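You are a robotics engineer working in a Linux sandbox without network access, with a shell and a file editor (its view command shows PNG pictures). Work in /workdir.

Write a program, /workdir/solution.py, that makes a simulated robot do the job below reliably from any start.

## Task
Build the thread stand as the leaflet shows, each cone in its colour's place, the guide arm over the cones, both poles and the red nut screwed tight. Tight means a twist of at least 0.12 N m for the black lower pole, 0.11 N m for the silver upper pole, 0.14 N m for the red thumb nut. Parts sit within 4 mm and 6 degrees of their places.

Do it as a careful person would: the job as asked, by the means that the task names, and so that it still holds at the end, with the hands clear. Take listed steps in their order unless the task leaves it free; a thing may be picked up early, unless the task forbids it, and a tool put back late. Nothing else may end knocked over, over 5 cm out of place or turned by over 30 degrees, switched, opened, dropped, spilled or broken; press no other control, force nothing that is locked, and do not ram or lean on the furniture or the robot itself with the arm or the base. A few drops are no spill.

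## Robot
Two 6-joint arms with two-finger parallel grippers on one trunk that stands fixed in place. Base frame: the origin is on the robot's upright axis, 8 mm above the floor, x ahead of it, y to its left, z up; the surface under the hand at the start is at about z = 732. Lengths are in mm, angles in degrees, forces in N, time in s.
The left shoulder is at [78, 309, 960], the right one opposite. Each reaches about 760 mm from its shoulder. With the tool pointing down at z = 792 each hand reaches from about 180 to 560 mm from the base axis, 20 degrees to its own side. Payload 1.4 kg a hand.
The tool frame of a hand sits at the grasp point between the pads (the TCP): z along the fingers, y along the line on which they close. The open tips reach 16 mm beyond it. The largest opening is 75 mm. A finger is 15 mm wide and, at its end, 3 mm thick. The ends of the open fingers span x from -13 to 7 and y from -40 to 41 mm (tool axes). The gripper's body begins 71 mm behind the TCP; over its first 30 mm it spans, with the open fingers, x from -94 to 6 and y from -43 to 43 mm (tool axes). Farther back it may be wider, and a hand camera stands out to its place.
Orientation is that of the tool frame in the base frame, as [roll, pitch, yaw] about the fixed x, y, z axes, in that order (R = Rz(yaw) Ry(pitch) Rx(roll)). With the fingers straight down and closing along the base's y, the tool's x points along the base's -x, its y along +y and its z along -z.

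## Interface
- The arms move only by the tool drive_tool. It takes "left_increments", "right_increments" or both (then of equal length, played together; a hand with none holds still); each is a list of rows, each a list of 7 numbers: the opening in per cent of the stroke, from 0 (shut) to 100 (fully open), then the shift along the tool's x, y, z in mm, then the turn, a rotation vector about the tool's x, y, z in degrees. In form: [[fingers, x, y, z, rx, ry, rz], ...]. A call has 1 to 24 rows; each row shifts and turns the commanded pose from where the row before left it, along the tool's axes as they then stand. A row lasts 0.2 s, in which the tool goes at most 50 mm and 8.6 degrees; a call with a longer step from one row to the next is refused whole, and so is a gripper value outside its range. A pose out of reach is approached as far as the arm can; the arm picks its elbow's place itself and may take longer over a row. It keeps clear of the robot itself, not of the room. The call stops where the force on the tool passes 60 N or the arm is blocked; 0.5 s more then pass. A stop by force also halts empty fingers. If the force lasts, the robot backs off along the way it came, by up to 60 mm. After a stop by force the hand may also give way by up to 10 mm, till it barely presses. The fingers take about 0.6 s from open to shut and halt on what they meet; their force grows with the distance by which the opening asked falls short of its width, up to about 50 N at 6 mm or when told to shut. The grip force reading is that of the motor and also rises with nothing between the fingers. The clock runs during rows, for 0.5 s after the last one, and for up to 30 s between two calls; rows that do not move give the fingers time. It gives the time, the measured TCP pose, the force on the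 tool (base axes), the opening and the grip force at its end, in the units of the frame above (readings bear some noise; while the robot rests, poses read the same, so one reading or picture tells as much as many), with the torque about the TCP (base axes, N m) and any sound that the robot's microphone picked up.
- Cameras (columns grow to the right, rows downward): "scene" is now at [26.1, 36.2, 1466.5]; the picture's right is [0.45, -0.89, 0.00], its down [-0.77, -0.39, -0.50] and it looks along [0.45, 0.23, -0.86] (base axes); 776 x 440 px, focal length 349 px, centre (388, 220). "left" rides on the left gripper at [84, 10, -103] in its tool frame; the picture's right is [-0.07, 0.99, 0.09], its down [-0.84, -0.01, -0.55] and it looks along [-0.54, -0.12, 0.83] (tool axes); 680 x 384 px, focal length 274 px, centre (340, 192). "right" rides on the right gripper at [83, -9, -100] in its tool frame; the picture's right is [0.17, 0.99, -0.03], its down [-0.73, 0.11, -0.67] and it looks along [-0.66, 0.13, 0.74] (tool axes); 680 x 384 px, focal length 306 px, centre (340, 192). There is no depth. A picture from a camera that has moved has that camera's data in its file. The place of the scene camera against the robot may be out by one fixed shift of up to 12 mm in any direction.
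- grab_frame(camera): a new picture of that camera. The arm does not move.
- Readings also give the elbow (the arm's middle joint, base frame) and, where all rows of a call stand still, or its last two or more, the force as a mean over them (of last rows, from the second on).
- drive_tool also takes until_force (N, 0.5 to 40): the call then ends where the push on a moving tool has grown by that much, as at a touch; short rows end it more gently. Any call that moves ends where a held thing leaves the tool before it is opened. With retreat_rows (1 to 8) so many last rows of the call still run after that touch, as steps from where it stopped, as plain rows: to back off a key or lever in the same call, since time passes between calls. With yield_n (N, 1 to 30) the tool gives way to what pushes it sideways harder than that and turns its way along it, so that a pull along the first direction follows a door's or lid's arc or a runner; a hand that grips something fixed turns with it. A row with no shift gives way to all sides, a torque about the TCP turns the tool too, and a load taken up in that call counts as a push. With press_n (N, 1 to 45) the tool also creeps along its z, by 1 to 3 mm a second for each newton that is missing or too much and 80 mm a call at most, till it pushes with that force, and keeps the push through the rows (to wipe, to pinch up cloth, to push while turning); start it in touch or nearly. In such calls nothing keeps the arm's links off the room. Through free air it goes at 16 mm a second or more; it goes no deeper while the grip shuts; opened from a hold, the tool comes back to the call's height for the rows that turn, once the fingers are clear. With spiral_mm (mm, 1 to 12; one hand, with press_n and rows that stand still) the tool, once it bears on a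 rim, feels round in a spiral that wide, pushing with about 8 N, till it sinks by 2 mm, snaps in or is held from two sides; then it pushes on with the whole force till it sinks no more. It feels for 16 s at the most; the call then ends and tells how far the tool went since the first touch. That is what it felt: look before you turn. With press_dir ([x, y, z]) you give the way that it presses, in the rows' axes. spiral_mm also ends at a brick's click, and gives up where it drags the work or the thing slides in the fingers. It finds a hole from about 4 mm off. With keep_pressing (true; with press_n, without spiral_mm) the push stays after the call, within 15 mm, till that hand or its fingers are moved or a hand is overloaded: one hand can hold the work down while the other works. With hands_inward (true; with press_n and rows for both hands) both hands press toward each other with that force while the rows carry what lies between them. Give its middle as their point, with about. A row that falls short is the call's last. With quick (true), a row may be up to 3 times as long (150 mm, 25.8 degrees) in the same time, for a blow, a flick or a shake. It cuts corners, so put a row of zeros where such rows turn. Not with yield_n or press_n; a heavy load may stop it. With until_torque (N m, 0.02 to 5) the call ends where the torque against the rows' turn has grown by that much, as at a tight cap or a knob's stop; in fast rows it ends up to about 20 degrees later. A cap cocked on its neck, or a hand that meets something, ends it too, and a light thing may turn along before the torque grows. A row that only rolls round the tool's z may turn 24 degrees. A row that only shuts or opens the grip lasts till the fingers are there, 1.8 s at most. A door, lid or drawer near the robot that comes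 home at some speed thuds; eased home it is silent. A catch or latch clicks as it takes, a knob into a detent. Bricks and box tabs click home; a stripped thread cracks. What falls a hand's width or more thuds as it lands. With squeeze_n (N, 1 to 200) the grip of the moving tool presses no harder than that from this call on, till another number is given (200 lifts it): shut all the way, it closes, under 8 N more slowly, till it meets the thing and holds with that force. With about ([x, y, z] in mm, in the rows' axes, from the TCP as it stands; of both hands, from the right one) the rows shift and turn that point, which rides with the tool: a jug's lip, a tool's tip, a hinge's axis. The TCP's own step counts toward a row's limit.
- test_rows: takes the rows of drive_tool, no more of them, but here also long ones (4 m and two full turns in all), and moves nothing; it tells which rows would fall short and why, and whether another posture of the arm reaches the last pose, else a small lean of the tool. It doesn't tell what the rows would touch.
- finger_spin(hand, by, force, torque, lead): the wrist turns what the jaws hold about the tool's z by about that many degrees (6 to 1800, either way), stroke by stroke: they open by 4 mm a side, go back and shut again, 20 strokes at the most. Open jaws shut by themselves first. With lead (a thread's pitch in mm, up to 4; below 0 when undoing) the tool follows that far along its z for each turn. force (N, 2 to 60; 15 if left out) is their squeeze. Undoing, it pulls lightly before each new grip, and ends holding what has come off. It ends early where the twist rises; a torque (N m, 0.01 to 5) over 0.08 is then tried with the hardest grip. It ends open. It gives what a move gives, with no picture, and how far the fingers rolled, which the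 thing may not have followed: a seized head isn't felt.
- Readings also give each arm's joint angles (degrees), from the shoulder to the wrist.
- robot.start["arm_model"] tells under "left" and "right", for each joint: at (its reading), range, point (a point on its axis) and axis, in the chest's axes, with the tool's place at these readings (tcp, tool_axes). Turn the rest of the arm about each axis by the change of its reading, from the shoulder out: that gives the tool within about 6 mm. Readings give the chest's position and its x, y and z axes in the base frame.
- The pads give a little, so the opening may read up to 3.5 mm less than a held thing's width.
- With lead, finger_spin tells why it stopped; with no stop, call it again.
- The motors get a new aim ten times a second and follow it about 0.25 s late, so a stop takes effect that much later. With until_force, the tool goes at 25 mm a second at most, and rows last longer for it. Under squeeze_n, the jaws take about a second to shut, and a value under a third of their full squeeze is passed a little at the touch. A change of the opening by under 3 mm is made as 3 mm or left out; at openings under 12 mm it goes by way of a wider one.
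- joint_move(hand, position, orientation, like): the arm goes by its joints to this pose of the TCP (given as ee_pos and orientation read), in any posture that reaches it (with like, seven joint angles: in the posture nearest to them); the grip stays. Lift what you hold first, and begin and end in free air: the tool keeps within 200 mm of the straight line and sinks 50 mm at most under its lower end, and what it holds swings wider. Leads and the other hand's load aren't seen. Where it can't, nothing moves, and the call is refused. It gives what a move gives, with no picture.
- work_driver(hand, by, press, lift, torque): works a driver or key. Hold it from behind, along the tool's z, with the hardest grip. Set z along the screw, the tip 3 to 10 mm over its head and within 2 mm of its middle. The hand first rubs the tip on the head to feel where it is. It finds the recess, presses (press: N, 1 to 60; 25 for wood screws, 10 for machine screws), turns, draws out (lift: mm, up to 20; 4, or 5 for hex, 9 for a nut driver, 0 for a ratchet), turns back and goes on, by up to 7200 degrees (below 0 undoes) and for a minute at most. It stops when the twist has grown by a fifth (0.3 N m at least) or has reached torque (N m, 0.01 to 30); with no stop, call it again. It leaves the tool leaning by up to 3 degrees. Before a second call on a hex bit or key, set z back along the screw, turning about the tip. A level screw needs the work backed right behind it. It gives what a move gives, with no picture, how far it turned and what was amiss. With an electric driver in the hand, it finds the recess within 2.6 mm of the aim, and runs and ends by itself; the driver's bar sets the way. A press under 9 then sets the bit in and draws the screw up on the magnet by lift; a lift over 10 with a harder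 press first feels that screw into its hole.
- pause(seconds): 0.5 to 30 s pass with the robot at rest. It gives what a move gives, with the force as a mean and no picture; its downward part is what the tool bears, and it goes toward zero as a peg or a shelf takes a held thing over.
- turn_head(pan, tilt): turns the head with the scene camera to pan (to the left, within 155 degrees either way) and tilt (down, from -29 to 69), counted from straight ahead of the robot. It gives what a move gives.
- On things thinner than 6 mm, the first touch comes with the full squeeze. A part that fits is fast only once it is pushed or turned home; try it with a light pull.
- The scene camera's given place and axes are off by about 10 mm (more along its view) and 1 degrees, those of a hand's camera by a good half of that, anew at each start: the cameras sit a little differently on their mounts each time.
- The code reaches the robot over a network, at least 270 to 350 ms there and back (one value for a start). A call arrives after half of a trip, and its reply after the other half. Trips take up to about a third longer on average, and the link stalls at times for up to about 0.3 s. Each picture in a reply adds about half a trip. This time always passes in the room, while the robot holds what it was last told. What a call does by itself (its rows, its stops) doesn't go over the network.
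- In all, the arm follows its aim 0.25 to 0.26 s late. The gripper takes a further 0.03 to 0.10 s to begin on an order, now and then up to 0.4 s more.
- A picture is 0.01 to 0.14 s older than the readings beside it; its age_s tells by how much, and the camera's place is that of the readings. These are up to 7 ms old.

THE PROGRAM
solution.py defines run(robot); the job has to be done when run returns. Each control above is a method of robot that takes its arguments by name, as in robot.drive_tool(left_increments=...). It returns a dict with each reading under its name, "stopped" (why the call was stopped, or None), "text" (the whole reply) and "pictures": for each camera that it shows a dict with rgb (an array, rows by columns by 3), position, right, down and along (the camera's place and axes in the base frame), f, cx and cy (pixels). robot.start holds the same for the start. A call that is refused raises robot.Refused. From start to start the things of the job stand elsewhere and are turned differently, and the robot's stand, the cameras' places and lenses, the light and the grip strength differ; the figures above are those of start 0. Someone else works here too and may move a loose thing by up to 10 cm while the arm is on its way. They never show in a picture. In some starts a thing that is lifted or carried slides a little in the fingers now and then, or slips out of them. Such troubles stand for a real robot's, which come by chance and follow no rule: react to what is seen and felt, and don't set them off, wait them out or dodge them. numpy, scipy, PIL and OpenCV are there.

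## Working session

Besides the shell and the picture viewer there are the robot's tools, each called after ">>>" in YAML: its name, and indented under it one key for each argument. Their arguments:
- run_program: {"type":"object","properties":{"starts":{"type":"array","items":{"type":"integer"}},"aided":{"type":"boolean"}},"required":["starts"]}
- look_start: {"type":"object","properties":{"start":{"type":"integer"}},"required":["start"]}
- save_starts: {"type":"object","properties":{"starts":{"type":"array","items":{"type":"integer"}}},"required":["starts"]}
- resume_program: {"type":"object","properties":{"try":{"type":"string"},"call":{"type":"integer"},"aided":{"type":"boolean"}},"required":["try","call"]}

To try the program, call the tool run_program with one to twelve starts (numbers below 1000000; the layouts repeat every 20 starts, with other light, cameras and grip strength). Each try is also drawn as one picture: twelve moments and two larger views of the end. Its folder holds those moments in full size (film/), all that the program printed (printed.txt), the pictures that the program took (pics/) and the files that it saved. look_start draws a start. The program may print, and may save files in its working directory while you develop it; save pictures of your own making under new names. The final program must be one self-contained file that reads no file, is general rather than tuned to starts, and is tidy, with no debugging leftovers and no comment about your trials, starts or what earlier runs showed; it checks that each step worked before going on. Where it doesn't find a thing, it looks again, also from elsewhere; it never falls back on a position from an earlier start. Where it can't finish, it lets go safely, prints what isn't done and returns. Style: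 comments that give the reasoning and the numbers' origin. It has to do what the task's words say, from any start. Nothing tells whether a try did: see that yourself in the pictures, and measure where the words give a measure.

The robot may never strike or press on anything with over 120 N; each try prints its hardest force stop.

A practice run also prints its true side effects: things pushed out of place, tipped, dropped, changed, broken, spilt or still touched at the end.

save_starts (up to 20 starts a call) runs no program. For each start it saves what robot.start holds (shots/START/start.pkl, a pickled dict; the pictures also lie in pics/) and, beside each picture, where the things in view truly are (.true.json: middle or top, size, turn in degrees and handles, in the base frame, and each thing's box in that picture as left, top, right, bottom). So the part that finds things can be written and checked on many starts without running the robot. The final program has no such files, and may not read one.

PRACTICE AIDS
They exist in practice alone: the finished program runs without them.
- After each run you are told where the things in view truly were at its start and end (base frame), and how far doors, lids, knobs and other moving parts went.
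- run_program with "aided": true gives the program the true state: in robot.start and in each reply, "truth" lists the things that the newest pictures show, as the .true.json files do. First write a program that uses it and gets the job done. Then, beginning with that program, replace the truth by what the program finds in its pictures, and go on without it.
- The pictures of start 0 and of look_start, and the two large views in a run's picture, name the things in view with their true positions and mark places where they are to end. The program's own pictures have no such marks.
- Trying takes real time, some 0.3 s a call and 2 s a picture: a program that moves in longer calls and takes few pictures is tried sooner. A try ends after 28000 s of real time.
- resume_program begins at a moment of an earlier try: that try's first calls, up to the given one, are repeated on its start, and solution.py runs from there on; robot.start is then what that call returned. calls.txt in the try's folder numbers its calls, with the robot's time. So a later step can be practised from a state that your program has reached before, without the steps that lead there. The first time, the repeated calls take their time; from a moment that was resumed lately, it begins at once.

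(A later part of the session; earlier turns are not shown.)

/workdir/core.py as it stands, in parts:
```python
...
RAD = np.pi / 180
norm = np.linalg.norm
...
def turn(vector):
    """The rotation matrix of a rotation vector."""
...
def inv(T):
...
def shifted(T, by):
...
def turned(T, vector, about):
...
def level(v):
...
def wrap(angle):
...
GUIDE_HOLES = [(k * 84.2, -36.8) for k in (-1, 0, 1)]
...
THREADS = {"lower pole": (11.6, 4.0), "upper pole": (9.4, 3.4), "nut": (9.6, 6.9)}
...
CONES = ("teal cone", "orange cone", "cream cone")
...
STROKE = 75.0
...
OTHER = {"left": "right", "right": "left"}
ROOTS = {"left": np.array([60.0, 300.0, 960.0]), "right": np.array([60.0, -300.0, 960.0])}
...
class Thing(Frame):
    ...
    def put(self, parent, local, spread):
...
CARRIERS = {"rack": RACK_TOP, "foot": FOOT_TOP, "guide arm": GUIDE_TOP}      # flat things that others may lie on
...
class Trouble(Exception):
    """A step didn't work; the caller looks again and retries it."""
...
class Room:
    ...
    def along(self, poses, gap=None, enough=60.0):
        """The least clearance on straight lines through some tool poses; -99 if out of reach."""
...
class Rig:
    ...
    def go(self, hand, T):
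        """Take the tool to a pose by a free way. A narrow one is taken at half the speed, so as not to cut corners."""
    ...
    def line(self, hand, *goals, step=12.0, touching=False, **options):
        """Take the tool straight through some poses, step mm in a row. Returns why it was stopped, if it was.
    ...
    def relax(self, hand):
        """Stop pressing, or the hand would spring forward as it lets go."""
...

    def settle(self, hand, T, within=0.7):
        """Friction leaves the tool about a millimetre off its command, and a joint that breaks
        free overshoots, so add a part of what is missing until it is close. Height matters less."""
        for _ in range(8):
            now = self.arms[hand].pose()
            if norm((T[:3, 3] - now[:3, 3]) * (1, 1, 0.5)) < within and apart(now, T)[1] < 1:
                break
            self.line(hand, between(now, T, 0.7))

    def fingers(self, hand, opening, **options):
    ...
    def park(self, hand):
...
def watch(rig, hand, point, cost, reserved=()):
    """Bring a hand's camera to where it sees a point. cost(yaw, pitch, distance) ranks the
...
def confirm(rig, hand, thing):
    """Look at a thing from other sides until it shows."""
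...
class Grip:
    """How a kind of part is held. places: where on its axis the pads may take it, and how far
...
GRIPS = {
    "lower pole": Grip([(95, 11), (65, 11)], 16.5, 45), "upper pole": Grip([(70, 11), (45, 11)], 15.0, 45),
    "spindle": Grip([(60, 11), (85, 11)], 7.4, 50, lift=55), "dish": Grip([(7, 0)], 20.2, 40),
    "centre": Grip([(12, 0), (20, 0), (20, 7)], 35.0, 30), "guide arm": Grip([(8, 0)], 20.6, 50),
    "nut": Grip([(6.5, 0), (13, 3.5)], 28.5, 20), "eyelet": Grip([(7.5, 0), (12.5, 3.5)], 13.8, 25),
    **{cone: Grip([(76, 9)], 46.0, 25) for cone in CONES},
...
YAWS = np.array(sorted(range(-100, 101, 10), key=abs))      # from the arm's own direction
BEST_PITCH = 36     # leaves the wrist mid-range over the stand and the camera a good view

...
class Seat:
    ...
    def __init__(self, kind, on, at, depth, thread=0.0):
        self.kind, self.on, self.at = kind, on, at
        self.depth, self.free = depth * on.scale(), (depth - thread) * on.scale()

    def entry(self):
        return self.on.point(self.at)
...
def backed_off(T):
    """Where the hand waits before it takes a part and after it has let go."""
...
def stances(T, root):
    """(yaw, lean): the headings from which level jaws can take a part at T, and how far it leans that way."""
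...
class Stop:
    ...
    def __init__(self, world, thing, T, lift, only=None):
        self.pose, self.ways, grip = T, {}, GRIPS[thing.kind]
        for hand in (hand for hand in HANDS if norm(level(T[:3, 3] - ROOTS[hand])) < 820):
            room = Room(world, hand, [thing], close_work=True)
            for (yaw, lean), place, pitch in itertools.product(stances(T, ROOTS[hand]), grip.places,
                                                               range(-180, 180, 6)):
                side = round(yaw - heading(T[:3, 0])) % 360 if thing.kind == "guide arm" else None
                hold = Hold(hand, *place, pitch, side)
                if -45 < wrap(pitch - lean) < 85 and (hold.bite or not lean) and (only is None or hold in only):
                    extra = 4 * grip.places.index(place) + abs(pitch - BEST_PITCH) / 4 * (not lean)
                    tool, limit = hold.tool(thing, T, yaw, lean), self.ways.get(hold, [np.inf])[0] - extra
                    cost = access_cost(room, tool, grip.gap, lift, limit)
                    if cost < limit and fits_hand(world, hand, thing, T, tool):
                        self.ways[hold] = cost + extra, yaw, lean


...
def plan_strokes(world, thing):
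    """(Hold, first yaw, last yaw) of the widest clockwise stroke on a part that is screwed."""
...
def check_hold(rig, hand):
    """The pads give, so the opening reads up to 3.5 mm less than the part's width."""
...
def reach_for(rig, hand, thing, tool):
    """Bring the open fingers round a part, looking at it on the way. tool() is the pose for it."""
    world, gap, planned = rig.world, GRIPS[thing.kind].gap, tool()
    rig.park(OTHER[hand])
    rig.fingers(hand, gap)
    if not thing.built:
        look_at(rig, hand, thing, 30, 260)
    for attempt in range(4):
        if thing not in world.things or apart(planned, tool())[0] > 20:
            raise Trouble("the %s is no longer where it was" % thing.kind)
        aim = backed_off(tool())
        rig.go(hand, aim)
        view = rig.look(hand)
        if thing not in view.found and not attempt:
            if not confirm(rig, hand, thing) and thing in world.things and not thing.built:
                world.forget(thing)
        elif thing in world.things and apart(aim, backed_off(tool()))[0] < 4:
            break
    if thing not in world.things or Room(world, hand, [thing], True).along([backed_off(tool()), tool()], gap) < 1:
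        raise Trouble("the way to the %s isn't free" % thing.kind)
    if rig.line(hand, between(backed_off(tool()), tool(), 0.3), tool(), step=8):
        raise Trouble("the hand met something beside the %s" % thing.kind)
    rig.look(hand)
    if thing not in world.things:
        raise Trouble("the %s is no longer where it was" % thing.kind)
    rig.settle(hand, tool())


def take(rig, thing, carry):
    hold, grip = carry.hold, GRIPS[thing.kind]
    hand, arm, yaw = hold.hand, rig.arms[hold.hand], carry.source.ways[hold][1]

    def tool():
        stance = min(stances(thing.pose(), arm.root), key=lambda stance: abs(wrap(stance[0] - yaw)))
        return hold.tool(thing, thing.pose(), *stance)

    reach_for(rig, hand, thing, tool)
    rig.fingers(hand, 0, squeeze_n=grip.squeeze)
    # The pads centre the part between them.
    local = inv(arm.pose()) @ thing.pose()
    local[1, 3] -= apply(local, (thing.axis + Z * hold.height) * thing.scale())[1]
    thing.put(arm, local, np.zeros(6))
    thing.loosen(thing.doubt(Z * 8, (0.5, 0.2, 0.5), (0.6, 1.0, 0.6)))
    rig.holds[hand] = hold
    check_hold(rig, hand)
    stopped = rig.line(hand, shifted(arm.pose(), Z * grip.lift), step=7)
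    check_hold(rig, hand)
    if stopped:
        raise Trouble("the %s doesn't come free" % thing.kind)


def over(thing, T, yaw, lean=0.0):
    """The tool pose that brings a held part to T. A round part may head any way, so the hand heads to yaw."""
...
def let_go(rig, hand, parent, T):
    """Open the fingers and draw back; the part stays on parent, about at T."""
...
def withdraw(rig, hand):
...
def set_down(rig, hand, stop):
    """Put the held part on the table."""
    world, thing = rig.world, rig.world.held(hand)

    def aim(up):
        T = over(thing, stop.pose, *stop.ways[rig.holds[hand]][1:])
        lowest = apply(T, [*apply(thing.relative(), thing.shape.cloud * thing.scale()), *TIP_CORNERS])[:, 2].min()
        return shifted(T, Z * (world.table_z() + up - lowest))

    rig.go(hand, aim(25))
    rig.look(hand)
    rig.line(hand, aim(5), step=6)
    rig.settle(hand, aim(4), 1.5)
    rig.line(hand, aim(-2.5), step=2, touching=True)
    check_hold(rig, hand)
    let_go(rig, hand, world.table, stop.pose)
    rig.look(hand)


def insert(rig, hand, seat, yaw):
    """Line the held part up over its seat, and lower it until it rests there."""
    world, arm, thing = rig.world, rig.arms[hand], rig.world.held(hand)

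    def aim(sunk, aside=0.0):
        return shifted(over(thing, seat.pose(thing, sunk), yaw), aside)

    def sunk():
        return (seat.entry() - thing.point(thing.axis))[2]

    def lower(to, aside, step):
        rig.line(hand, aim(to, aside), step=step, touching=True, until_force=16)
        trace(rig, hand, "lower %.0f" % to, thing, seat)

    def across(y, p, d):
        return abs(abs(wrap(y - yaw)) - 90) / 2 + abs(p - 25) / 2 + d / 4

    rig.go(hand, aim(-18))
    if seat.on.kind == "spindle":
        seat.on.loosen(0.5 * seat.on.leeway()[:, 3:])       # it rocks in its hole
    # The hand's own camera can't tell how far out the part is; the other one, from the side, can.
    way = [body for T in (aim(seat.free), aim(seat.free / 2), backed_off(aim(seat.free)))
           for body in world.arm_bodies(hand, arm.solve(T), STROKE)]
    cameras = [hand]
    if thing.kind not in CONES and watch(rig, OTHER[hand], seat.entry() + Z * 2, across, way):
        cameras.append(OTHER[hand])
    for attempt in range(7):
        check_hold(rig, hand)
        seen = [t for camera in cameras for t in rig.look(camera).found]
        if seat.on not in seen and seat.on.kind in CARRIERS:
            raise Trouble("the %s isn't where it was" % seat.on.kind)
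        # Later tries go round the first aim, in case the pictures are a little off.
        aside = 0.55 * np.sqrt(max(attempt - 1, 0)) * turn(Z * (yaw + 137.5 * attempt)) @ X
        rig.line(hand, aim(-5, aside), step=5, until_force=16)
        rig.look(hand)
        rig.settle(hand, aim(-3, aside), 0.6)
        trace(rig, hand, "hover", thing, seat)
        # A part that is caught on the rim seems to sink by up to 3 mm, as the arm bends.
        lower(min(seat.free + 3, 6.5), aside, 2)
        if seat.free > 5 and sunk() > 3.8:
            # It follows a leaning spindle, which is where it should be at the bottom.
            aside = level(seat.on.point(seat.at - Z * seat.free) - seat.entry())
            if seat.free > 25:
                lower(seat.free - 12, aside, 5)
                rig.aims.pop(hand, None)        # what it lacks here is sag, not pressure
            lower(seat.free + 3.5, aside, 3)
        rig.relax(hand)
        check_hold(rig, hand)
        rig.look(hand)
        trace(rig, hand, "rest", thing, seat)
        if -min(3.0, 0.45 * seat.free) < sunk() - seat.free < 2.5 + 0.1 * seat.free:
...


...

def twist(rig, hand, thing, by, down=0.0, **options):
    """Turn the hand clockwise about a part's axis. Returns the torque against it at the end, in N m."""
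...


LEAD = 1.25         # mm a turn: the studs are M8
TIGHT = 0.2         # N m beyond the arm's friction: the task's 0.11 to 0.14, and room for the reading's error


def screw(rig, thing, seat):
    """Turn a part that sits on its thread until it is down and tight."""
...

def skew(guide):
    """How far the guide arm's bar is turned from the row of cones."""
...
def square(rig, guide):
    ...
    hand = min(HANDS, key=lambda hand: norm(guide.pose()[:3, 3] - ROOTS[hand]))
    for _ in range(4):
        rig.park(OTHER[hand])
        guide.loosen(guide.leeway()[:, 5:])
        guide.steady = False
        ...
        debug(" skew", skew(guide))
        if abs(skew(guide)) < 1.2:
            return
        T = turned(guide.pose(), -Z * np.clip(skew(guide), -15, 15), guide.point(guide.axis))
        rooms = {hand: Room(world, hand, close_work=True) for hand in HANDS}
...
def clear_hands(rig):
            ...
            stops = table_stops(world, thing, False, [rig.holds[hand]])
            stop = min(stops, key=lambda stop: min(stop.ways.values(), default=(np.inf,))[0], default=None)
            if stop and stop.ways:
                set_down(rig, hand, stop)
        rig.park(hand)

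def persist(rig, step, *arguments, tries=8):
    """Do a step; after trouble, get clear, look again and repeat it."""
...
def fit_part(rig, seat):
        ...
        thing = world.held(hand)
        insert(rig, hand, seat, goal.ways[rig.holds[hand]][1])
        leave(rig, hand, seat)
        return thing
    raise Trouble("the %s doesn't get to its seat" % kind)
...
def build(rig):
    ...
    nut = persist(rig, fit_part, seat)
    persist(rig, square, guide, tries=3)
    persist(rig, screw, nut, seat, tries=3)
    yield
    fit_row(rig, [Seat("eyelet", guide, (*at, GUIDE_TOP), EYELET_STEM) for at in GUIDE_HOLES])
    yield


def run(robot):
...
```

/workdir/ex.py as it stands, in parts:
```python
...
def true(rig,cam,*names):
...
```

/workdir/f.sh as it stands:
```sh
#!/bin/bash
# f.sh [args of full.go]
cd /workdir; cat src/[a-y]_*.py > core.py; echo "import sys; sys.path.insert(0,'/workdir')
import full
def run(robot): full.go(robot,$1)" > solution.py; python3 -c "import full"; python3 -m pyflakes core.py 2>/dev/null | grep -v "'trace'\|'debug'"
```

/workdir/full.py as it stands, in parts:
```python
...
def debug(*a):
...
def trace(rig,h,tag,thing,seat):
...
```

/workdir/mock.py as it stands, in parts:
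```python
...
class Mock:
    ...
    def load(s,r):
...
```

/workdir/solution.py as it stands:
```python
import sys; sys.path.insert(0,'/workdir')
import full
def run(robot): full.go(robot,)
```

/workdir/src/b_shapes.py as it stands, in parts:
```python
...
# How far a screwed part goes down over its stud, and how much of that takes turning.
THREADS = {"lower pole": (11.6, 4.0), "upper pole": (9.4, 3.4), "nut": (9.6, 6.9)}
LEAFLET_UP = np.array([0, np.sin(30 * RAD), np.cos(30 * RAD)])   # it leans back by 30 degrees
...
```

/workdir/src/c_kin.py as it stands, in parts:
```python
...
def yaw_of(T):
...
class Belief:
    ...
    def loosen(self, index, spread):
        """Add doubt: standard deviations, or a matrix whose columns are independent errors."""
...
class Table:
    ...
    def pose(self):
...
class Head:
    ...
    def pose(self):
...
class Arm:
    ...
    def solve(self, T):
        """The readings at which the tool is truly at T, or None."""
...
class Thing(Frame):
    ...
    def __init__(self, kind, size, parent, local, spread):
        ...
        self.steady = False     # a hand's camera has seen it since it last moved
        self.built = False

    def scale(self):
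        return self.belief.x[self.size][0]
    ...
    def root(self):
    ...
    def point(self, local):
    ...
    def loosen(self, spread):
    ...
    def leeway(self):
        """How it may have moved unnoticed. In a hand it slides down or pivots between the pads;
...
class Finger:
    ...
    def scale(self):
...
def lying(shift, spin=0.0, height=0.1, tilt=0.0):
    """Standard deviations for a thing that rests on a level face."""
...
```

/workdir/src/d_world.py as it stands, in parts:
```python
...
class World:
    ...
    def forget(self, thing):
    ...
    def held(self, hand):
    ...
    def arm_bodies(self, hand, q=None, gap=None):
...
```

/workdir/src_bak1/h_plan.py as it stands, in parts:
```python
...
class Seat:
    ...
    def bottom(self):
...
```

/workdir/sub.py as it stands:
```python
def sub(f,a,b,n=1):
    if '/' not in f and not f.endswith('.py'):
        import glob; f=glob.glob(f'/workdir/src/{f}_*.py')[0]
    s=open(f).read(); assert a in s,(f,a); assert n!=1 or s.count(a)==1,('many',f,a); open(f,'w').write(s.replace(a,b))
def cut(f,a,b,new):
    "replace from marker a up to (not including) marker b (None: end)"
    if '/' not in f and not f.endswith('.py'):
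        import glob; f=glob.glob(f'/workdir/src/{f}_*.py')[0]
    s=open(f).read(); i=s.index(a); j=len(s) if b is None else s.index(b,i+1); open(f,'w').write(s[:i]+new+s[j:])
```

```bash
cd /workdir; cp -r src src_bak3; cat > /tmp/e1.py <<'E'
import sys; sys.path.insert(0,'/workdir')
from sub import *
sub('h','"dish": Grip([(7, 0)], 20.2, 40)','"dish": Grip([(9, 0)], 20.2, 40)')
sub('h','"guide arm": Grip([(8, 0)], 20.6, 50)','"guide arm": Grip([(9.5, 0)], 20.6, 50)')
sub('h','"nut": Grip([(6.5, 0), (13, 3.5)], 28.5, 20), "eyelet": Grip([(7.5, 0), (12.5, 3.5)], 13.8, 25),','"nut": Grip([(8, 0), (13, 3.5)], 28.5, 26), "eyelet": Grip([(9.5, 0), (12.5, 3.5)], 13.8, 25),')
sub('h','''BEST_PITCH = 36 ''','''PITCHES = sorted({*range(-180, 180, 6), 45, 47, 50, 52, 57})    # finer where the arm reaches farthest
BEST_PITCH = 36 ''')
sub('h','''            for (yaw, lean), place, pitch in itertools.product(stances(T, ROOTS[hand]), grip.places,
                                                               range(-180, 180, 6)):''','''            for (yaw, lean), place, pitch in itertools.product(stances(T, ROOTS[hand]), grip.places, PITCHES):''')
sub('b','"nut": (9.6, 6.9)','"nut": (9.6, 7.9)')
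sub('f','''    def settle(self, hand, T, within=0.7):
        """Friction leaves the tool about a millimetre off its command, and a joint that breaks
        free overshoots, so add a part of what is missing until it is close. Height matters less."""''','''    def settle(self, hand, T, within=0.7, height=1.2):
        """Friction leaves the tool about a millimetre off its command, and a joint that breaks
        free overshoots, so add a part of what is missing until it is close, sideways and in height."""''')
sub('f','norm((T[:3, 3] - now[:3, 3]) * (1, 1, 0.5)) < within and','norm((T[:3, 3] - now[:3, 3]) / (within, within, height)) < 1 and')
sub('c','        self.built = False\n','        self.built = False\n        self.tight = False\n')

sub('i','''    rig.settle(hand, tool())


def take(''','''    rig.settle(hand, tool(), 0.8, 0.9)


def grasp(rig, hand, thing):
    """Shut slowly at first; at full speed, the pad that arrives first flicks a light part aside."""
    for squeeze in (6, GRIPS[thing.kind].squeeze):
        rig.fingers(hand, 0, squeeze_n=squeeze)


def take(''')
sub('i','''    rig.fingers(hand, 0, squeeze_n=grip.squeeze)
    # The pads centre''','''    grasp(rig, hand, thing)
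    # The pads centre''')
sub('i','rig.settle(hand, aim(4), 1.5)','rig.settle(hand, aim(4), 2, 2)')
cut('i','def insert(','def twist(','''def insert(rig, hand, seat, yaw):
    """Line the held part up over its seat, and lower it until it rests there. Returns the cameras that see it."""
    world, arm, thing = rig.world, rig.arms[hand], rig.world.held(hand)

    def aim(sunk, aside=0.0):
        return shifted(over(thing, seat.pose(thing, sunk), yaw), aside)

    def sunk():
        return (seat.entry() - thing.point(thing.axis))[2]

    def lower(to, aside, step):
        rig.line(hand, aim(to, aside), step=step, touching=True, until_force=22)
        trace(rig, hand, "lower %.0f" % to, thing, seat)

    def stir(to, aside):
        """Circle and rock while pushing; that frees a part that is cocked in the mouth. It ends turning clockwise."""
        T = aim(to, aside)
        rig.line(hand, *[shifted(turned(T, Z * -4 * np.sin(a * RAD), seat.entry()), turn(Z * a) @ X * 1.3)
                         for a in range(0, 720, 60)], T, step=3, touching=True)
        trace(rig, hand, "stir %.0f" % to, thing, seat)

    def look():
        check_hold(rig, hand)
        return [t for camera in cameras for t in rig.look(camera).found]

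    def across(y, p, d):
        return abs(abs(wrap(y - yaw)) - 90) / 2 + abs(p - 25) / 2 + d / 4

    rig.go(hand, aim(-18))
    if seat.on.kind == "spindle":
        seat.on.loosen(0.5 * seat.on.leeway()[:, 3:])       # it rocks in its hole
    # The hand's own camera can't tell how far out the part is; the other one, from the side, can.
    way = [body for T in (aim(seat.free), aim(seat.free / 2), backed_off(aim(seat.free)))
           for body in world.arm_bodies(hand, arm.solve(T), STROKE)]
    cameras = [hand]
    if thing.kind not in CONES and watch(rig, OTHER[hand], seat.entry() + Z * 2, across, way):
        cameras.append(OTHER[hand])
    for attempt in range(7):
        if seat.on not in look() and seat.on.kind in CARRIERS:
            raise Trouble("the %s isn't where it was" % seat.on.kind)
        # Later tries go round the first aim, in case the pictures are a little off.
        aside = 0.55 * np.sqrt(max(attempt - 1, 0)) * turn(Z * (yaw + 137.5 * attempt)) @ X
        rig.line(hand, aim(-5, aside), step=5, until_force=22)
        rig.look(hand)
        rig.settle(hand, aim(-3, aside), 0.6)
        trace(rig, hand, "hover", thing, seat)
        # A part that is caught on the rim seems to sink by up to 3 mm, as the arm bends.
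        lower(min(seat.free + 3, 6.5), aside, 2)
        if sunk() < 3.8:
            stir(min(seat.free + 3, 6.5), aside)
        if seat.free > 5 and sunk() > 3.8:
            # It follows a leaning spindle, which is where it should be at the bottom.
            aside = level(seat.on.point(seat.at - Z * seat.free) - seat.entry())
            if seat.free > 25:
                lower(seat.free - 12, aside, 5)
                rig.aims.pop(hand, None)        # what it lacks here is sag, not pressure
            lower(seat.free + 3.5, aside, 3)
            if seat.free - 12 < sunk() < seat.free - 1:
                stir(min(seat.free + 3.5, sunk() + 9), aside)
        rig.relax(hand)
        look()
        trace(rig, hand, "rest", thing, seat)
        beside = norm(level(seat.entry() - thing.point(thing.axis))) * (seat.free < 10)
        if -np.clip(0.45 * seat.free, 1.3, 3) < sunk() - seat.free < 2.5 + 0.1 * seat.free and beside < 2:
            return cameras
        if thing.kind in THREADS:
            # A light pull tells whether the thread has taken; a long one would drag the stand along.
            before = sunk()
            rig.line(hand, shifted(arm.pose(), Z * 5), step=2, touching=True)
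            look()
            trace(rig, hand, "pulled", thing, seat)
            fast = sunk() > before - 1.2
            rig.relax(hand)
            if fast:
                return cameras
        rig.line(hand, shifted(arm.pose(), Z * (max(sunk(), 0) + 9)), step=5)
    raise Trouble("the %s doesn't find its seat" % thing.kind)


def leave(rig, hand, seat, cameras):
    """Let go of a part in its seat, and see that it stays there."""
    world, thing = rig.world, rig.world.held(hand)
    T = seat.pose(thing, seat.free)
    thing.built = True
    let_go(rig, hand, seat.on.root(), T)
    if seat.free > 10:      # it went down so far on its pin that it can't have come off
        rig.look(hand)
        trace(rig, hand, "left", thing, seat)
        return
    thing.loosen(lying(1.5, height=1))
    seen = [thing in rig.look(camera).found for camera in cameras]
    trace(rig, hand, "left", thing, seat)
    if not any(seen) and not confirm(rig, hand, thing):
        world.forget(thing)
        raise Trouble("the %s doesn't show in its seat" % thing.kind)
    if norm(thing.pose()[:3, 3] - seat.pose(thing, seat.free)[:3, 3]) > 2.8:
        thing.built = False
        raise Trouble("the %s sits beside its seat" % thing.kind)


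''')
cut('i','def screw(','def skew(','''def screw(rig, thing, seat, short=-np.inf):
    """Turn a part that sits on its thread until it is down and tight, or only until it is short mm from that."""
    grip, strokes = GRIPS[thing.kind], plan_strokes(rig.world, thing)
    if strokes is None:
        raise Trouble("no hand can turn the %s" % thing.kind)
    hold, first, last = strokes
    hand, arm, friction = hold.hand, rig.arms[hold.hand], seat.friction
    debug("strokes", strokes)

    def tool():
        return hold.tool(thing, thing.pose(), first)

    def left_to_go():
        return seat.depth - (seat.entry() - thing.pose()[:3, 3])[2]

    def regrip(sunk):
        rig.relax(hand)
        rig.fingers(hand, grip.width + 13)
        twist(rig, hand, thing, wrap(yaw_of(arm.pose()) - first))
        thing.local = shifted(thing.local, -Z * np.clip(left_to_go(), 0, sunk))
        thing.loosen(lying(0, height=0.3))
        rig.look(hand)
        rig.settle(hand, tool(), 1.2, 1.6)

    def tighten():
        """A stop on torque lets the arm spring back, which can undo the thread. So end with
        small steps that only go forward; the pads slip before anything can strip."""
        twists = []
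        while len(twists) < 8 and (len(twists) < 2 or min(twists[-2:]) < 1.4 * TIGHT):
            twists.append(twist(rig, hand, thing, 5) - np.median(friction))
        debug(" final", np.array(twists), left_to_go(), np.median(friction))
        return sorted(twists[-4:])[-2] > TIGHT

    reach_for(rig, hand, thing, tool)
    lead, squeeze, stalls, idle = LEAD * (first - last) / 360, grip.squeeze, 2 * thing.tight, 0
    for stroke in range(int((left_to_go() + 3) / lead) + 3):
        if left_to_go() < short:
            break
        if not stroke:
            grasp(rig, hand, thing)
        if rig.fingers(hand, 0, squeeze_n=squeeze) < 0.8 * grip.width - 3.5:
            raise Trouble("the %s isn't between the fingers" % thing.kind)
        if (stalls > 1 or idle > 3) and left_to_go() < 2:
            if tighten():
                thing.tight = True
                thing.put(thing.parent, inv(thing.parent.pose()) @ seat.pose(thing, seat.depth), lying(0.2, 0, 0.3, 0.2))
                break
            squeeze, stalls = squeeze + 8, 1
            regrip(0)
            continue
        # A light push lets the thread take.
        torque = twist(rig, hand, thing, first - last, 3.0 * (stroke < 2 and left_to_go() > 2), until_torque=0.25)
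        stalls = stalls + 1 if rig.reply["stopped"] or torque > np.median(friction) + TIGHT else 0
        debug(" stroke", stroke, "%.2f %.1f" % (torque, left_to_go()), thing.match, rig.reply["stopped"])
        idle += left_to_go() < 0.1
        if not stalls and left_to_go() > 1:
            friction.append(torque)
        regrip(lead)
    else:
        raise Trouble("the %s doesn't get tight" % thing.kind)
    rig.fingers(hand, grip.gap)
    withdraw(rig, hand)


''')
sub('h','''(depth - thread) * on.scale()
''','''(depth - thread) * on.scale()
        self.friction = [0.08]      # N m that the arm reads while the part turns freely
''')
sub('i','''        if abs(skew(guide)) < 1.2:
            return
        T = turned(guide.pose(), -Z * np.clip(skew(guide), -15, 15), guide.point(guide.axis))''','''        if abs(skew(guide) - DRAG) < 1.1:
            return
        T = turned(guide.pose(), -Z * np.clip(skew(guide) - DRAG, -15, 15), guide.point(guide.axis))''')
sub('i','''    for _ in range(4):
        rig.park(OTHER[hand])
        guide.loosen''','''    for _ in range(5):
        rig.park(OTHER[hand])
        guide.loosen''')
sub('i','''room for the reading's error
''','''room for the reading's error
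DRAG = 0.7          # degrees by which tightening the nut takes the guide arm along
''')
sub('j','''        insert(rig, hand, seat, goal.ways[rig.holds[hand]][1])
        leave(rig, hand, seat)
''','''        leave(rig, hand, seat, insert(rig, hand, seat, goal.ways[rig.holds[hand]][1]))
''')
sub('j','''    persist(rig, square, guide, tries=3)
''','''    persist(rig, screw, nut, seat, 1.5, tries=3)
    persist(rig, square, guide, tries=3)
''')
sub('j','''for at in GUIDE_HOLES])
    yield''','''for at in GUIDE_HOLES])
    # A push at the bar's end can ease the threads below it. A twist of the nut passes through all three.
    persist(rig, screw, nut, seat, tries=3)
    yield''')
sub('j','''            stop = min(stops, key=lambda stop: min(stop.ways.values(), default=(np.inf,))[0], default=None)
            if stop and stop.ways:
                set_down(rig, hand, stop)
        rig.park(hand)''','''            for stop in sorted((stop for stop in stops if stop.ways), key=lambda stop: min(stop.ways.values())):
                with suppress(NoWay):
                    set_down(rig, hand, stop)
                    break
        with suppress(NoWay):
            rig.park(hand)''')
E
python3 /tmp/e1.py; ./f.sh; grep -n "finger_force\|squeeze" -r runs/016_start103/calls.txt | head -5; sed -n 1,12p runs/016_start103/calls.txt
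```

```text
1 3.0 s drive_tool
2 6.0 s drive_tool
3 7.3 s turn_head
4 7.6 s grab_frame
5 10.2 s turn_head
6 10.5 s grab_frame
7 12.7 s turn_head
8 13.0 s grab_frame
9 16.7 s drive_tool
10 17.0 s grab_frame
11 18.6 s drive_tool
12 18.9 s grab_frame
```

```bash
cd /workdir; python3 - <<'E'
from sub import *
sub('i','''    if norm(thing.pose()[:3, 3] - seat.pose(thing, seat.free)[:3, 3]) > 2.8:''','''    if norm((thing.pose() - seat.pose(thing, seat.free))[:3, 3] * (1, 1, thing.kind not in THREADS)) > 2.8:''')
E
ls shots; python3 - <<'E'
import json,glob
for s in (7,27):
  for f in glob.glob(f'/workdir/shots/{s}/pics/*scene*.true.json'):
    d=json.load(open(f)); d=d if isinstance(d,list) else d.get('things',d)
    for t in d:
        if 'eyelet' in t['name']: print(s,t)
E
cat snapt.py; cat mock.py
```

```text
0
1
10
11
12
13
14
15
16
17
18
19
2
20
21
27
3
31
36
4
40
5
6
7
8
9
7 {'name': 'pink thread eyelet', 'centre': [410.0, 29.0, 737.0], 'size': [15.0, 15.0, 14.0], 'yaw': 107.0, 'tilt': 180, 'foot_top_z': [730.0, 744.0]}
7 {'name': 'pink thread eyelet', 'centre': [338.0, -146.0, 737.0], 'size': [15.0, 15.0, 14.0], 'yaw': 4.0, 'tilt': 0, 'foot_top_z': [730.0, 744.0], 'box': [509, 285, 516, 292]}
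7 {'name': 'pink thread eyelet', 'centre': [636.0, -104.0, 737.0], 'size': [15.0, 15.0, 14.0], 'yaw': 71.0, 'tilt': 0, 'foot_top_z': [730.0, 744.0]}
27 {'name': 'pink thread eyelet', 'centre': [432.0, 35.0, 737.0], 'size': [15.0, 15.0, 14.0], 'yaw': 103.0, 'tilt': 54, 'foot_top_z': [725.0, 749.0]}
27 {'name': 'pink thread eyelet', 'centre': [338.0, -146.0, 737.0], 'size': [15.0, 15.0, 14.0], 'yaw': 4.0, 'tilt': 0, 'foot_top_z': [730.0, 744.0], 'box': [491, 274, 498, 280]}
"""re-fit saved pre-view worlds with the present code"""
from lg import *
def load(d,n,L={}):
    if d not in L: L[d]={x[0]:x for x in readlog(d)}
    _,name,kw,r=L[d][n];w=pickle.load(open(f'/workdir/snap/{d}/{n}.pkl','rb'));w.missed={}
    for t in w.things: t.shape=SHAPES[t.kind]
    c=kw['camera'];p=dict(r['pictures'][c]);p['rgb']=cv2.imread(f'/workdir/runs/{d}/'+p['rgb'])[...,::-1]
    return w,View(p,w.cameras[c]),r
if __name__=='__main__':
    import re
    for s in (102,103,105,106,107):
        d=f'016_start{s}'
        for l in open(f'runs/{d}/d/out.txt'):
            m=re.match(r'(\d+) forgot',l)
            if m:
                w,v,r=load(d,int(m[1]));b=list(w.things);f=keep_up(w,v)
                print(s,m[1],len(set(f)),'of',sum(t.match is not None for t in b),[t.kind for t in b if t not in w.things],[(t.kind,round(float(t.match),2)) for t in b if t.match is not None and t not in f][:4])
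                cv2.imwrite(f'/tmp/s{s}_{m[1]}.jpg',overlay(w,v))
"""re-run the program that made a run on its logged replies (same code => same calls)"""
import pickle,cv2
class Done(BaseException): pass
class Mock:
    class Refused(Exception): pass
    def __init__(s,d):
        s.d=d;f=open(f'/workdir/runs/{d}/d/log.pkl','rb');s.L=[]
        while True:
            try: s.L.append(pickle.load(f))
            except EOFError: break
        s.i=0;s.n=s.L[0][0];s.start=s.load(s.L[0][3])
    def load(s,r):
        r=dict(r);r['pictures']={c:dict(p,rgb=cv2.imread(f'/workdir/runs/{s.d}/'+p['rgb'])[...,::-1]) for c,p in r['pictures'].items()};return r
    def __getattr__(s,name):
        def f(**kw):
            s.i+=1
            if s.i>=len(s.L): raise Done('end')
            s.n,nm,k,r=s.L[s.i]
            if nm!=name or k.get('camera')!=kw.get('camera'): raise Done(('diverged',s.n,nm,name))
            return s.load(r)
        return f
```

```bash
cd /workdir; ./f.sh; cat solution.py; df -h /workdir | tail -1; du -sh runs; free -m
```

```text
import sys; sys.path.insert(0,'/workdir')
import full
def run(robot): full.go(robot,)
/dev/vda        252G  6.3G   75G   8% /
2.5G	runs
               total        used        free      shared  buff/cache   available
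Mem:            3984         411        3241          13         574        3572
Swap:              0           0           0
```

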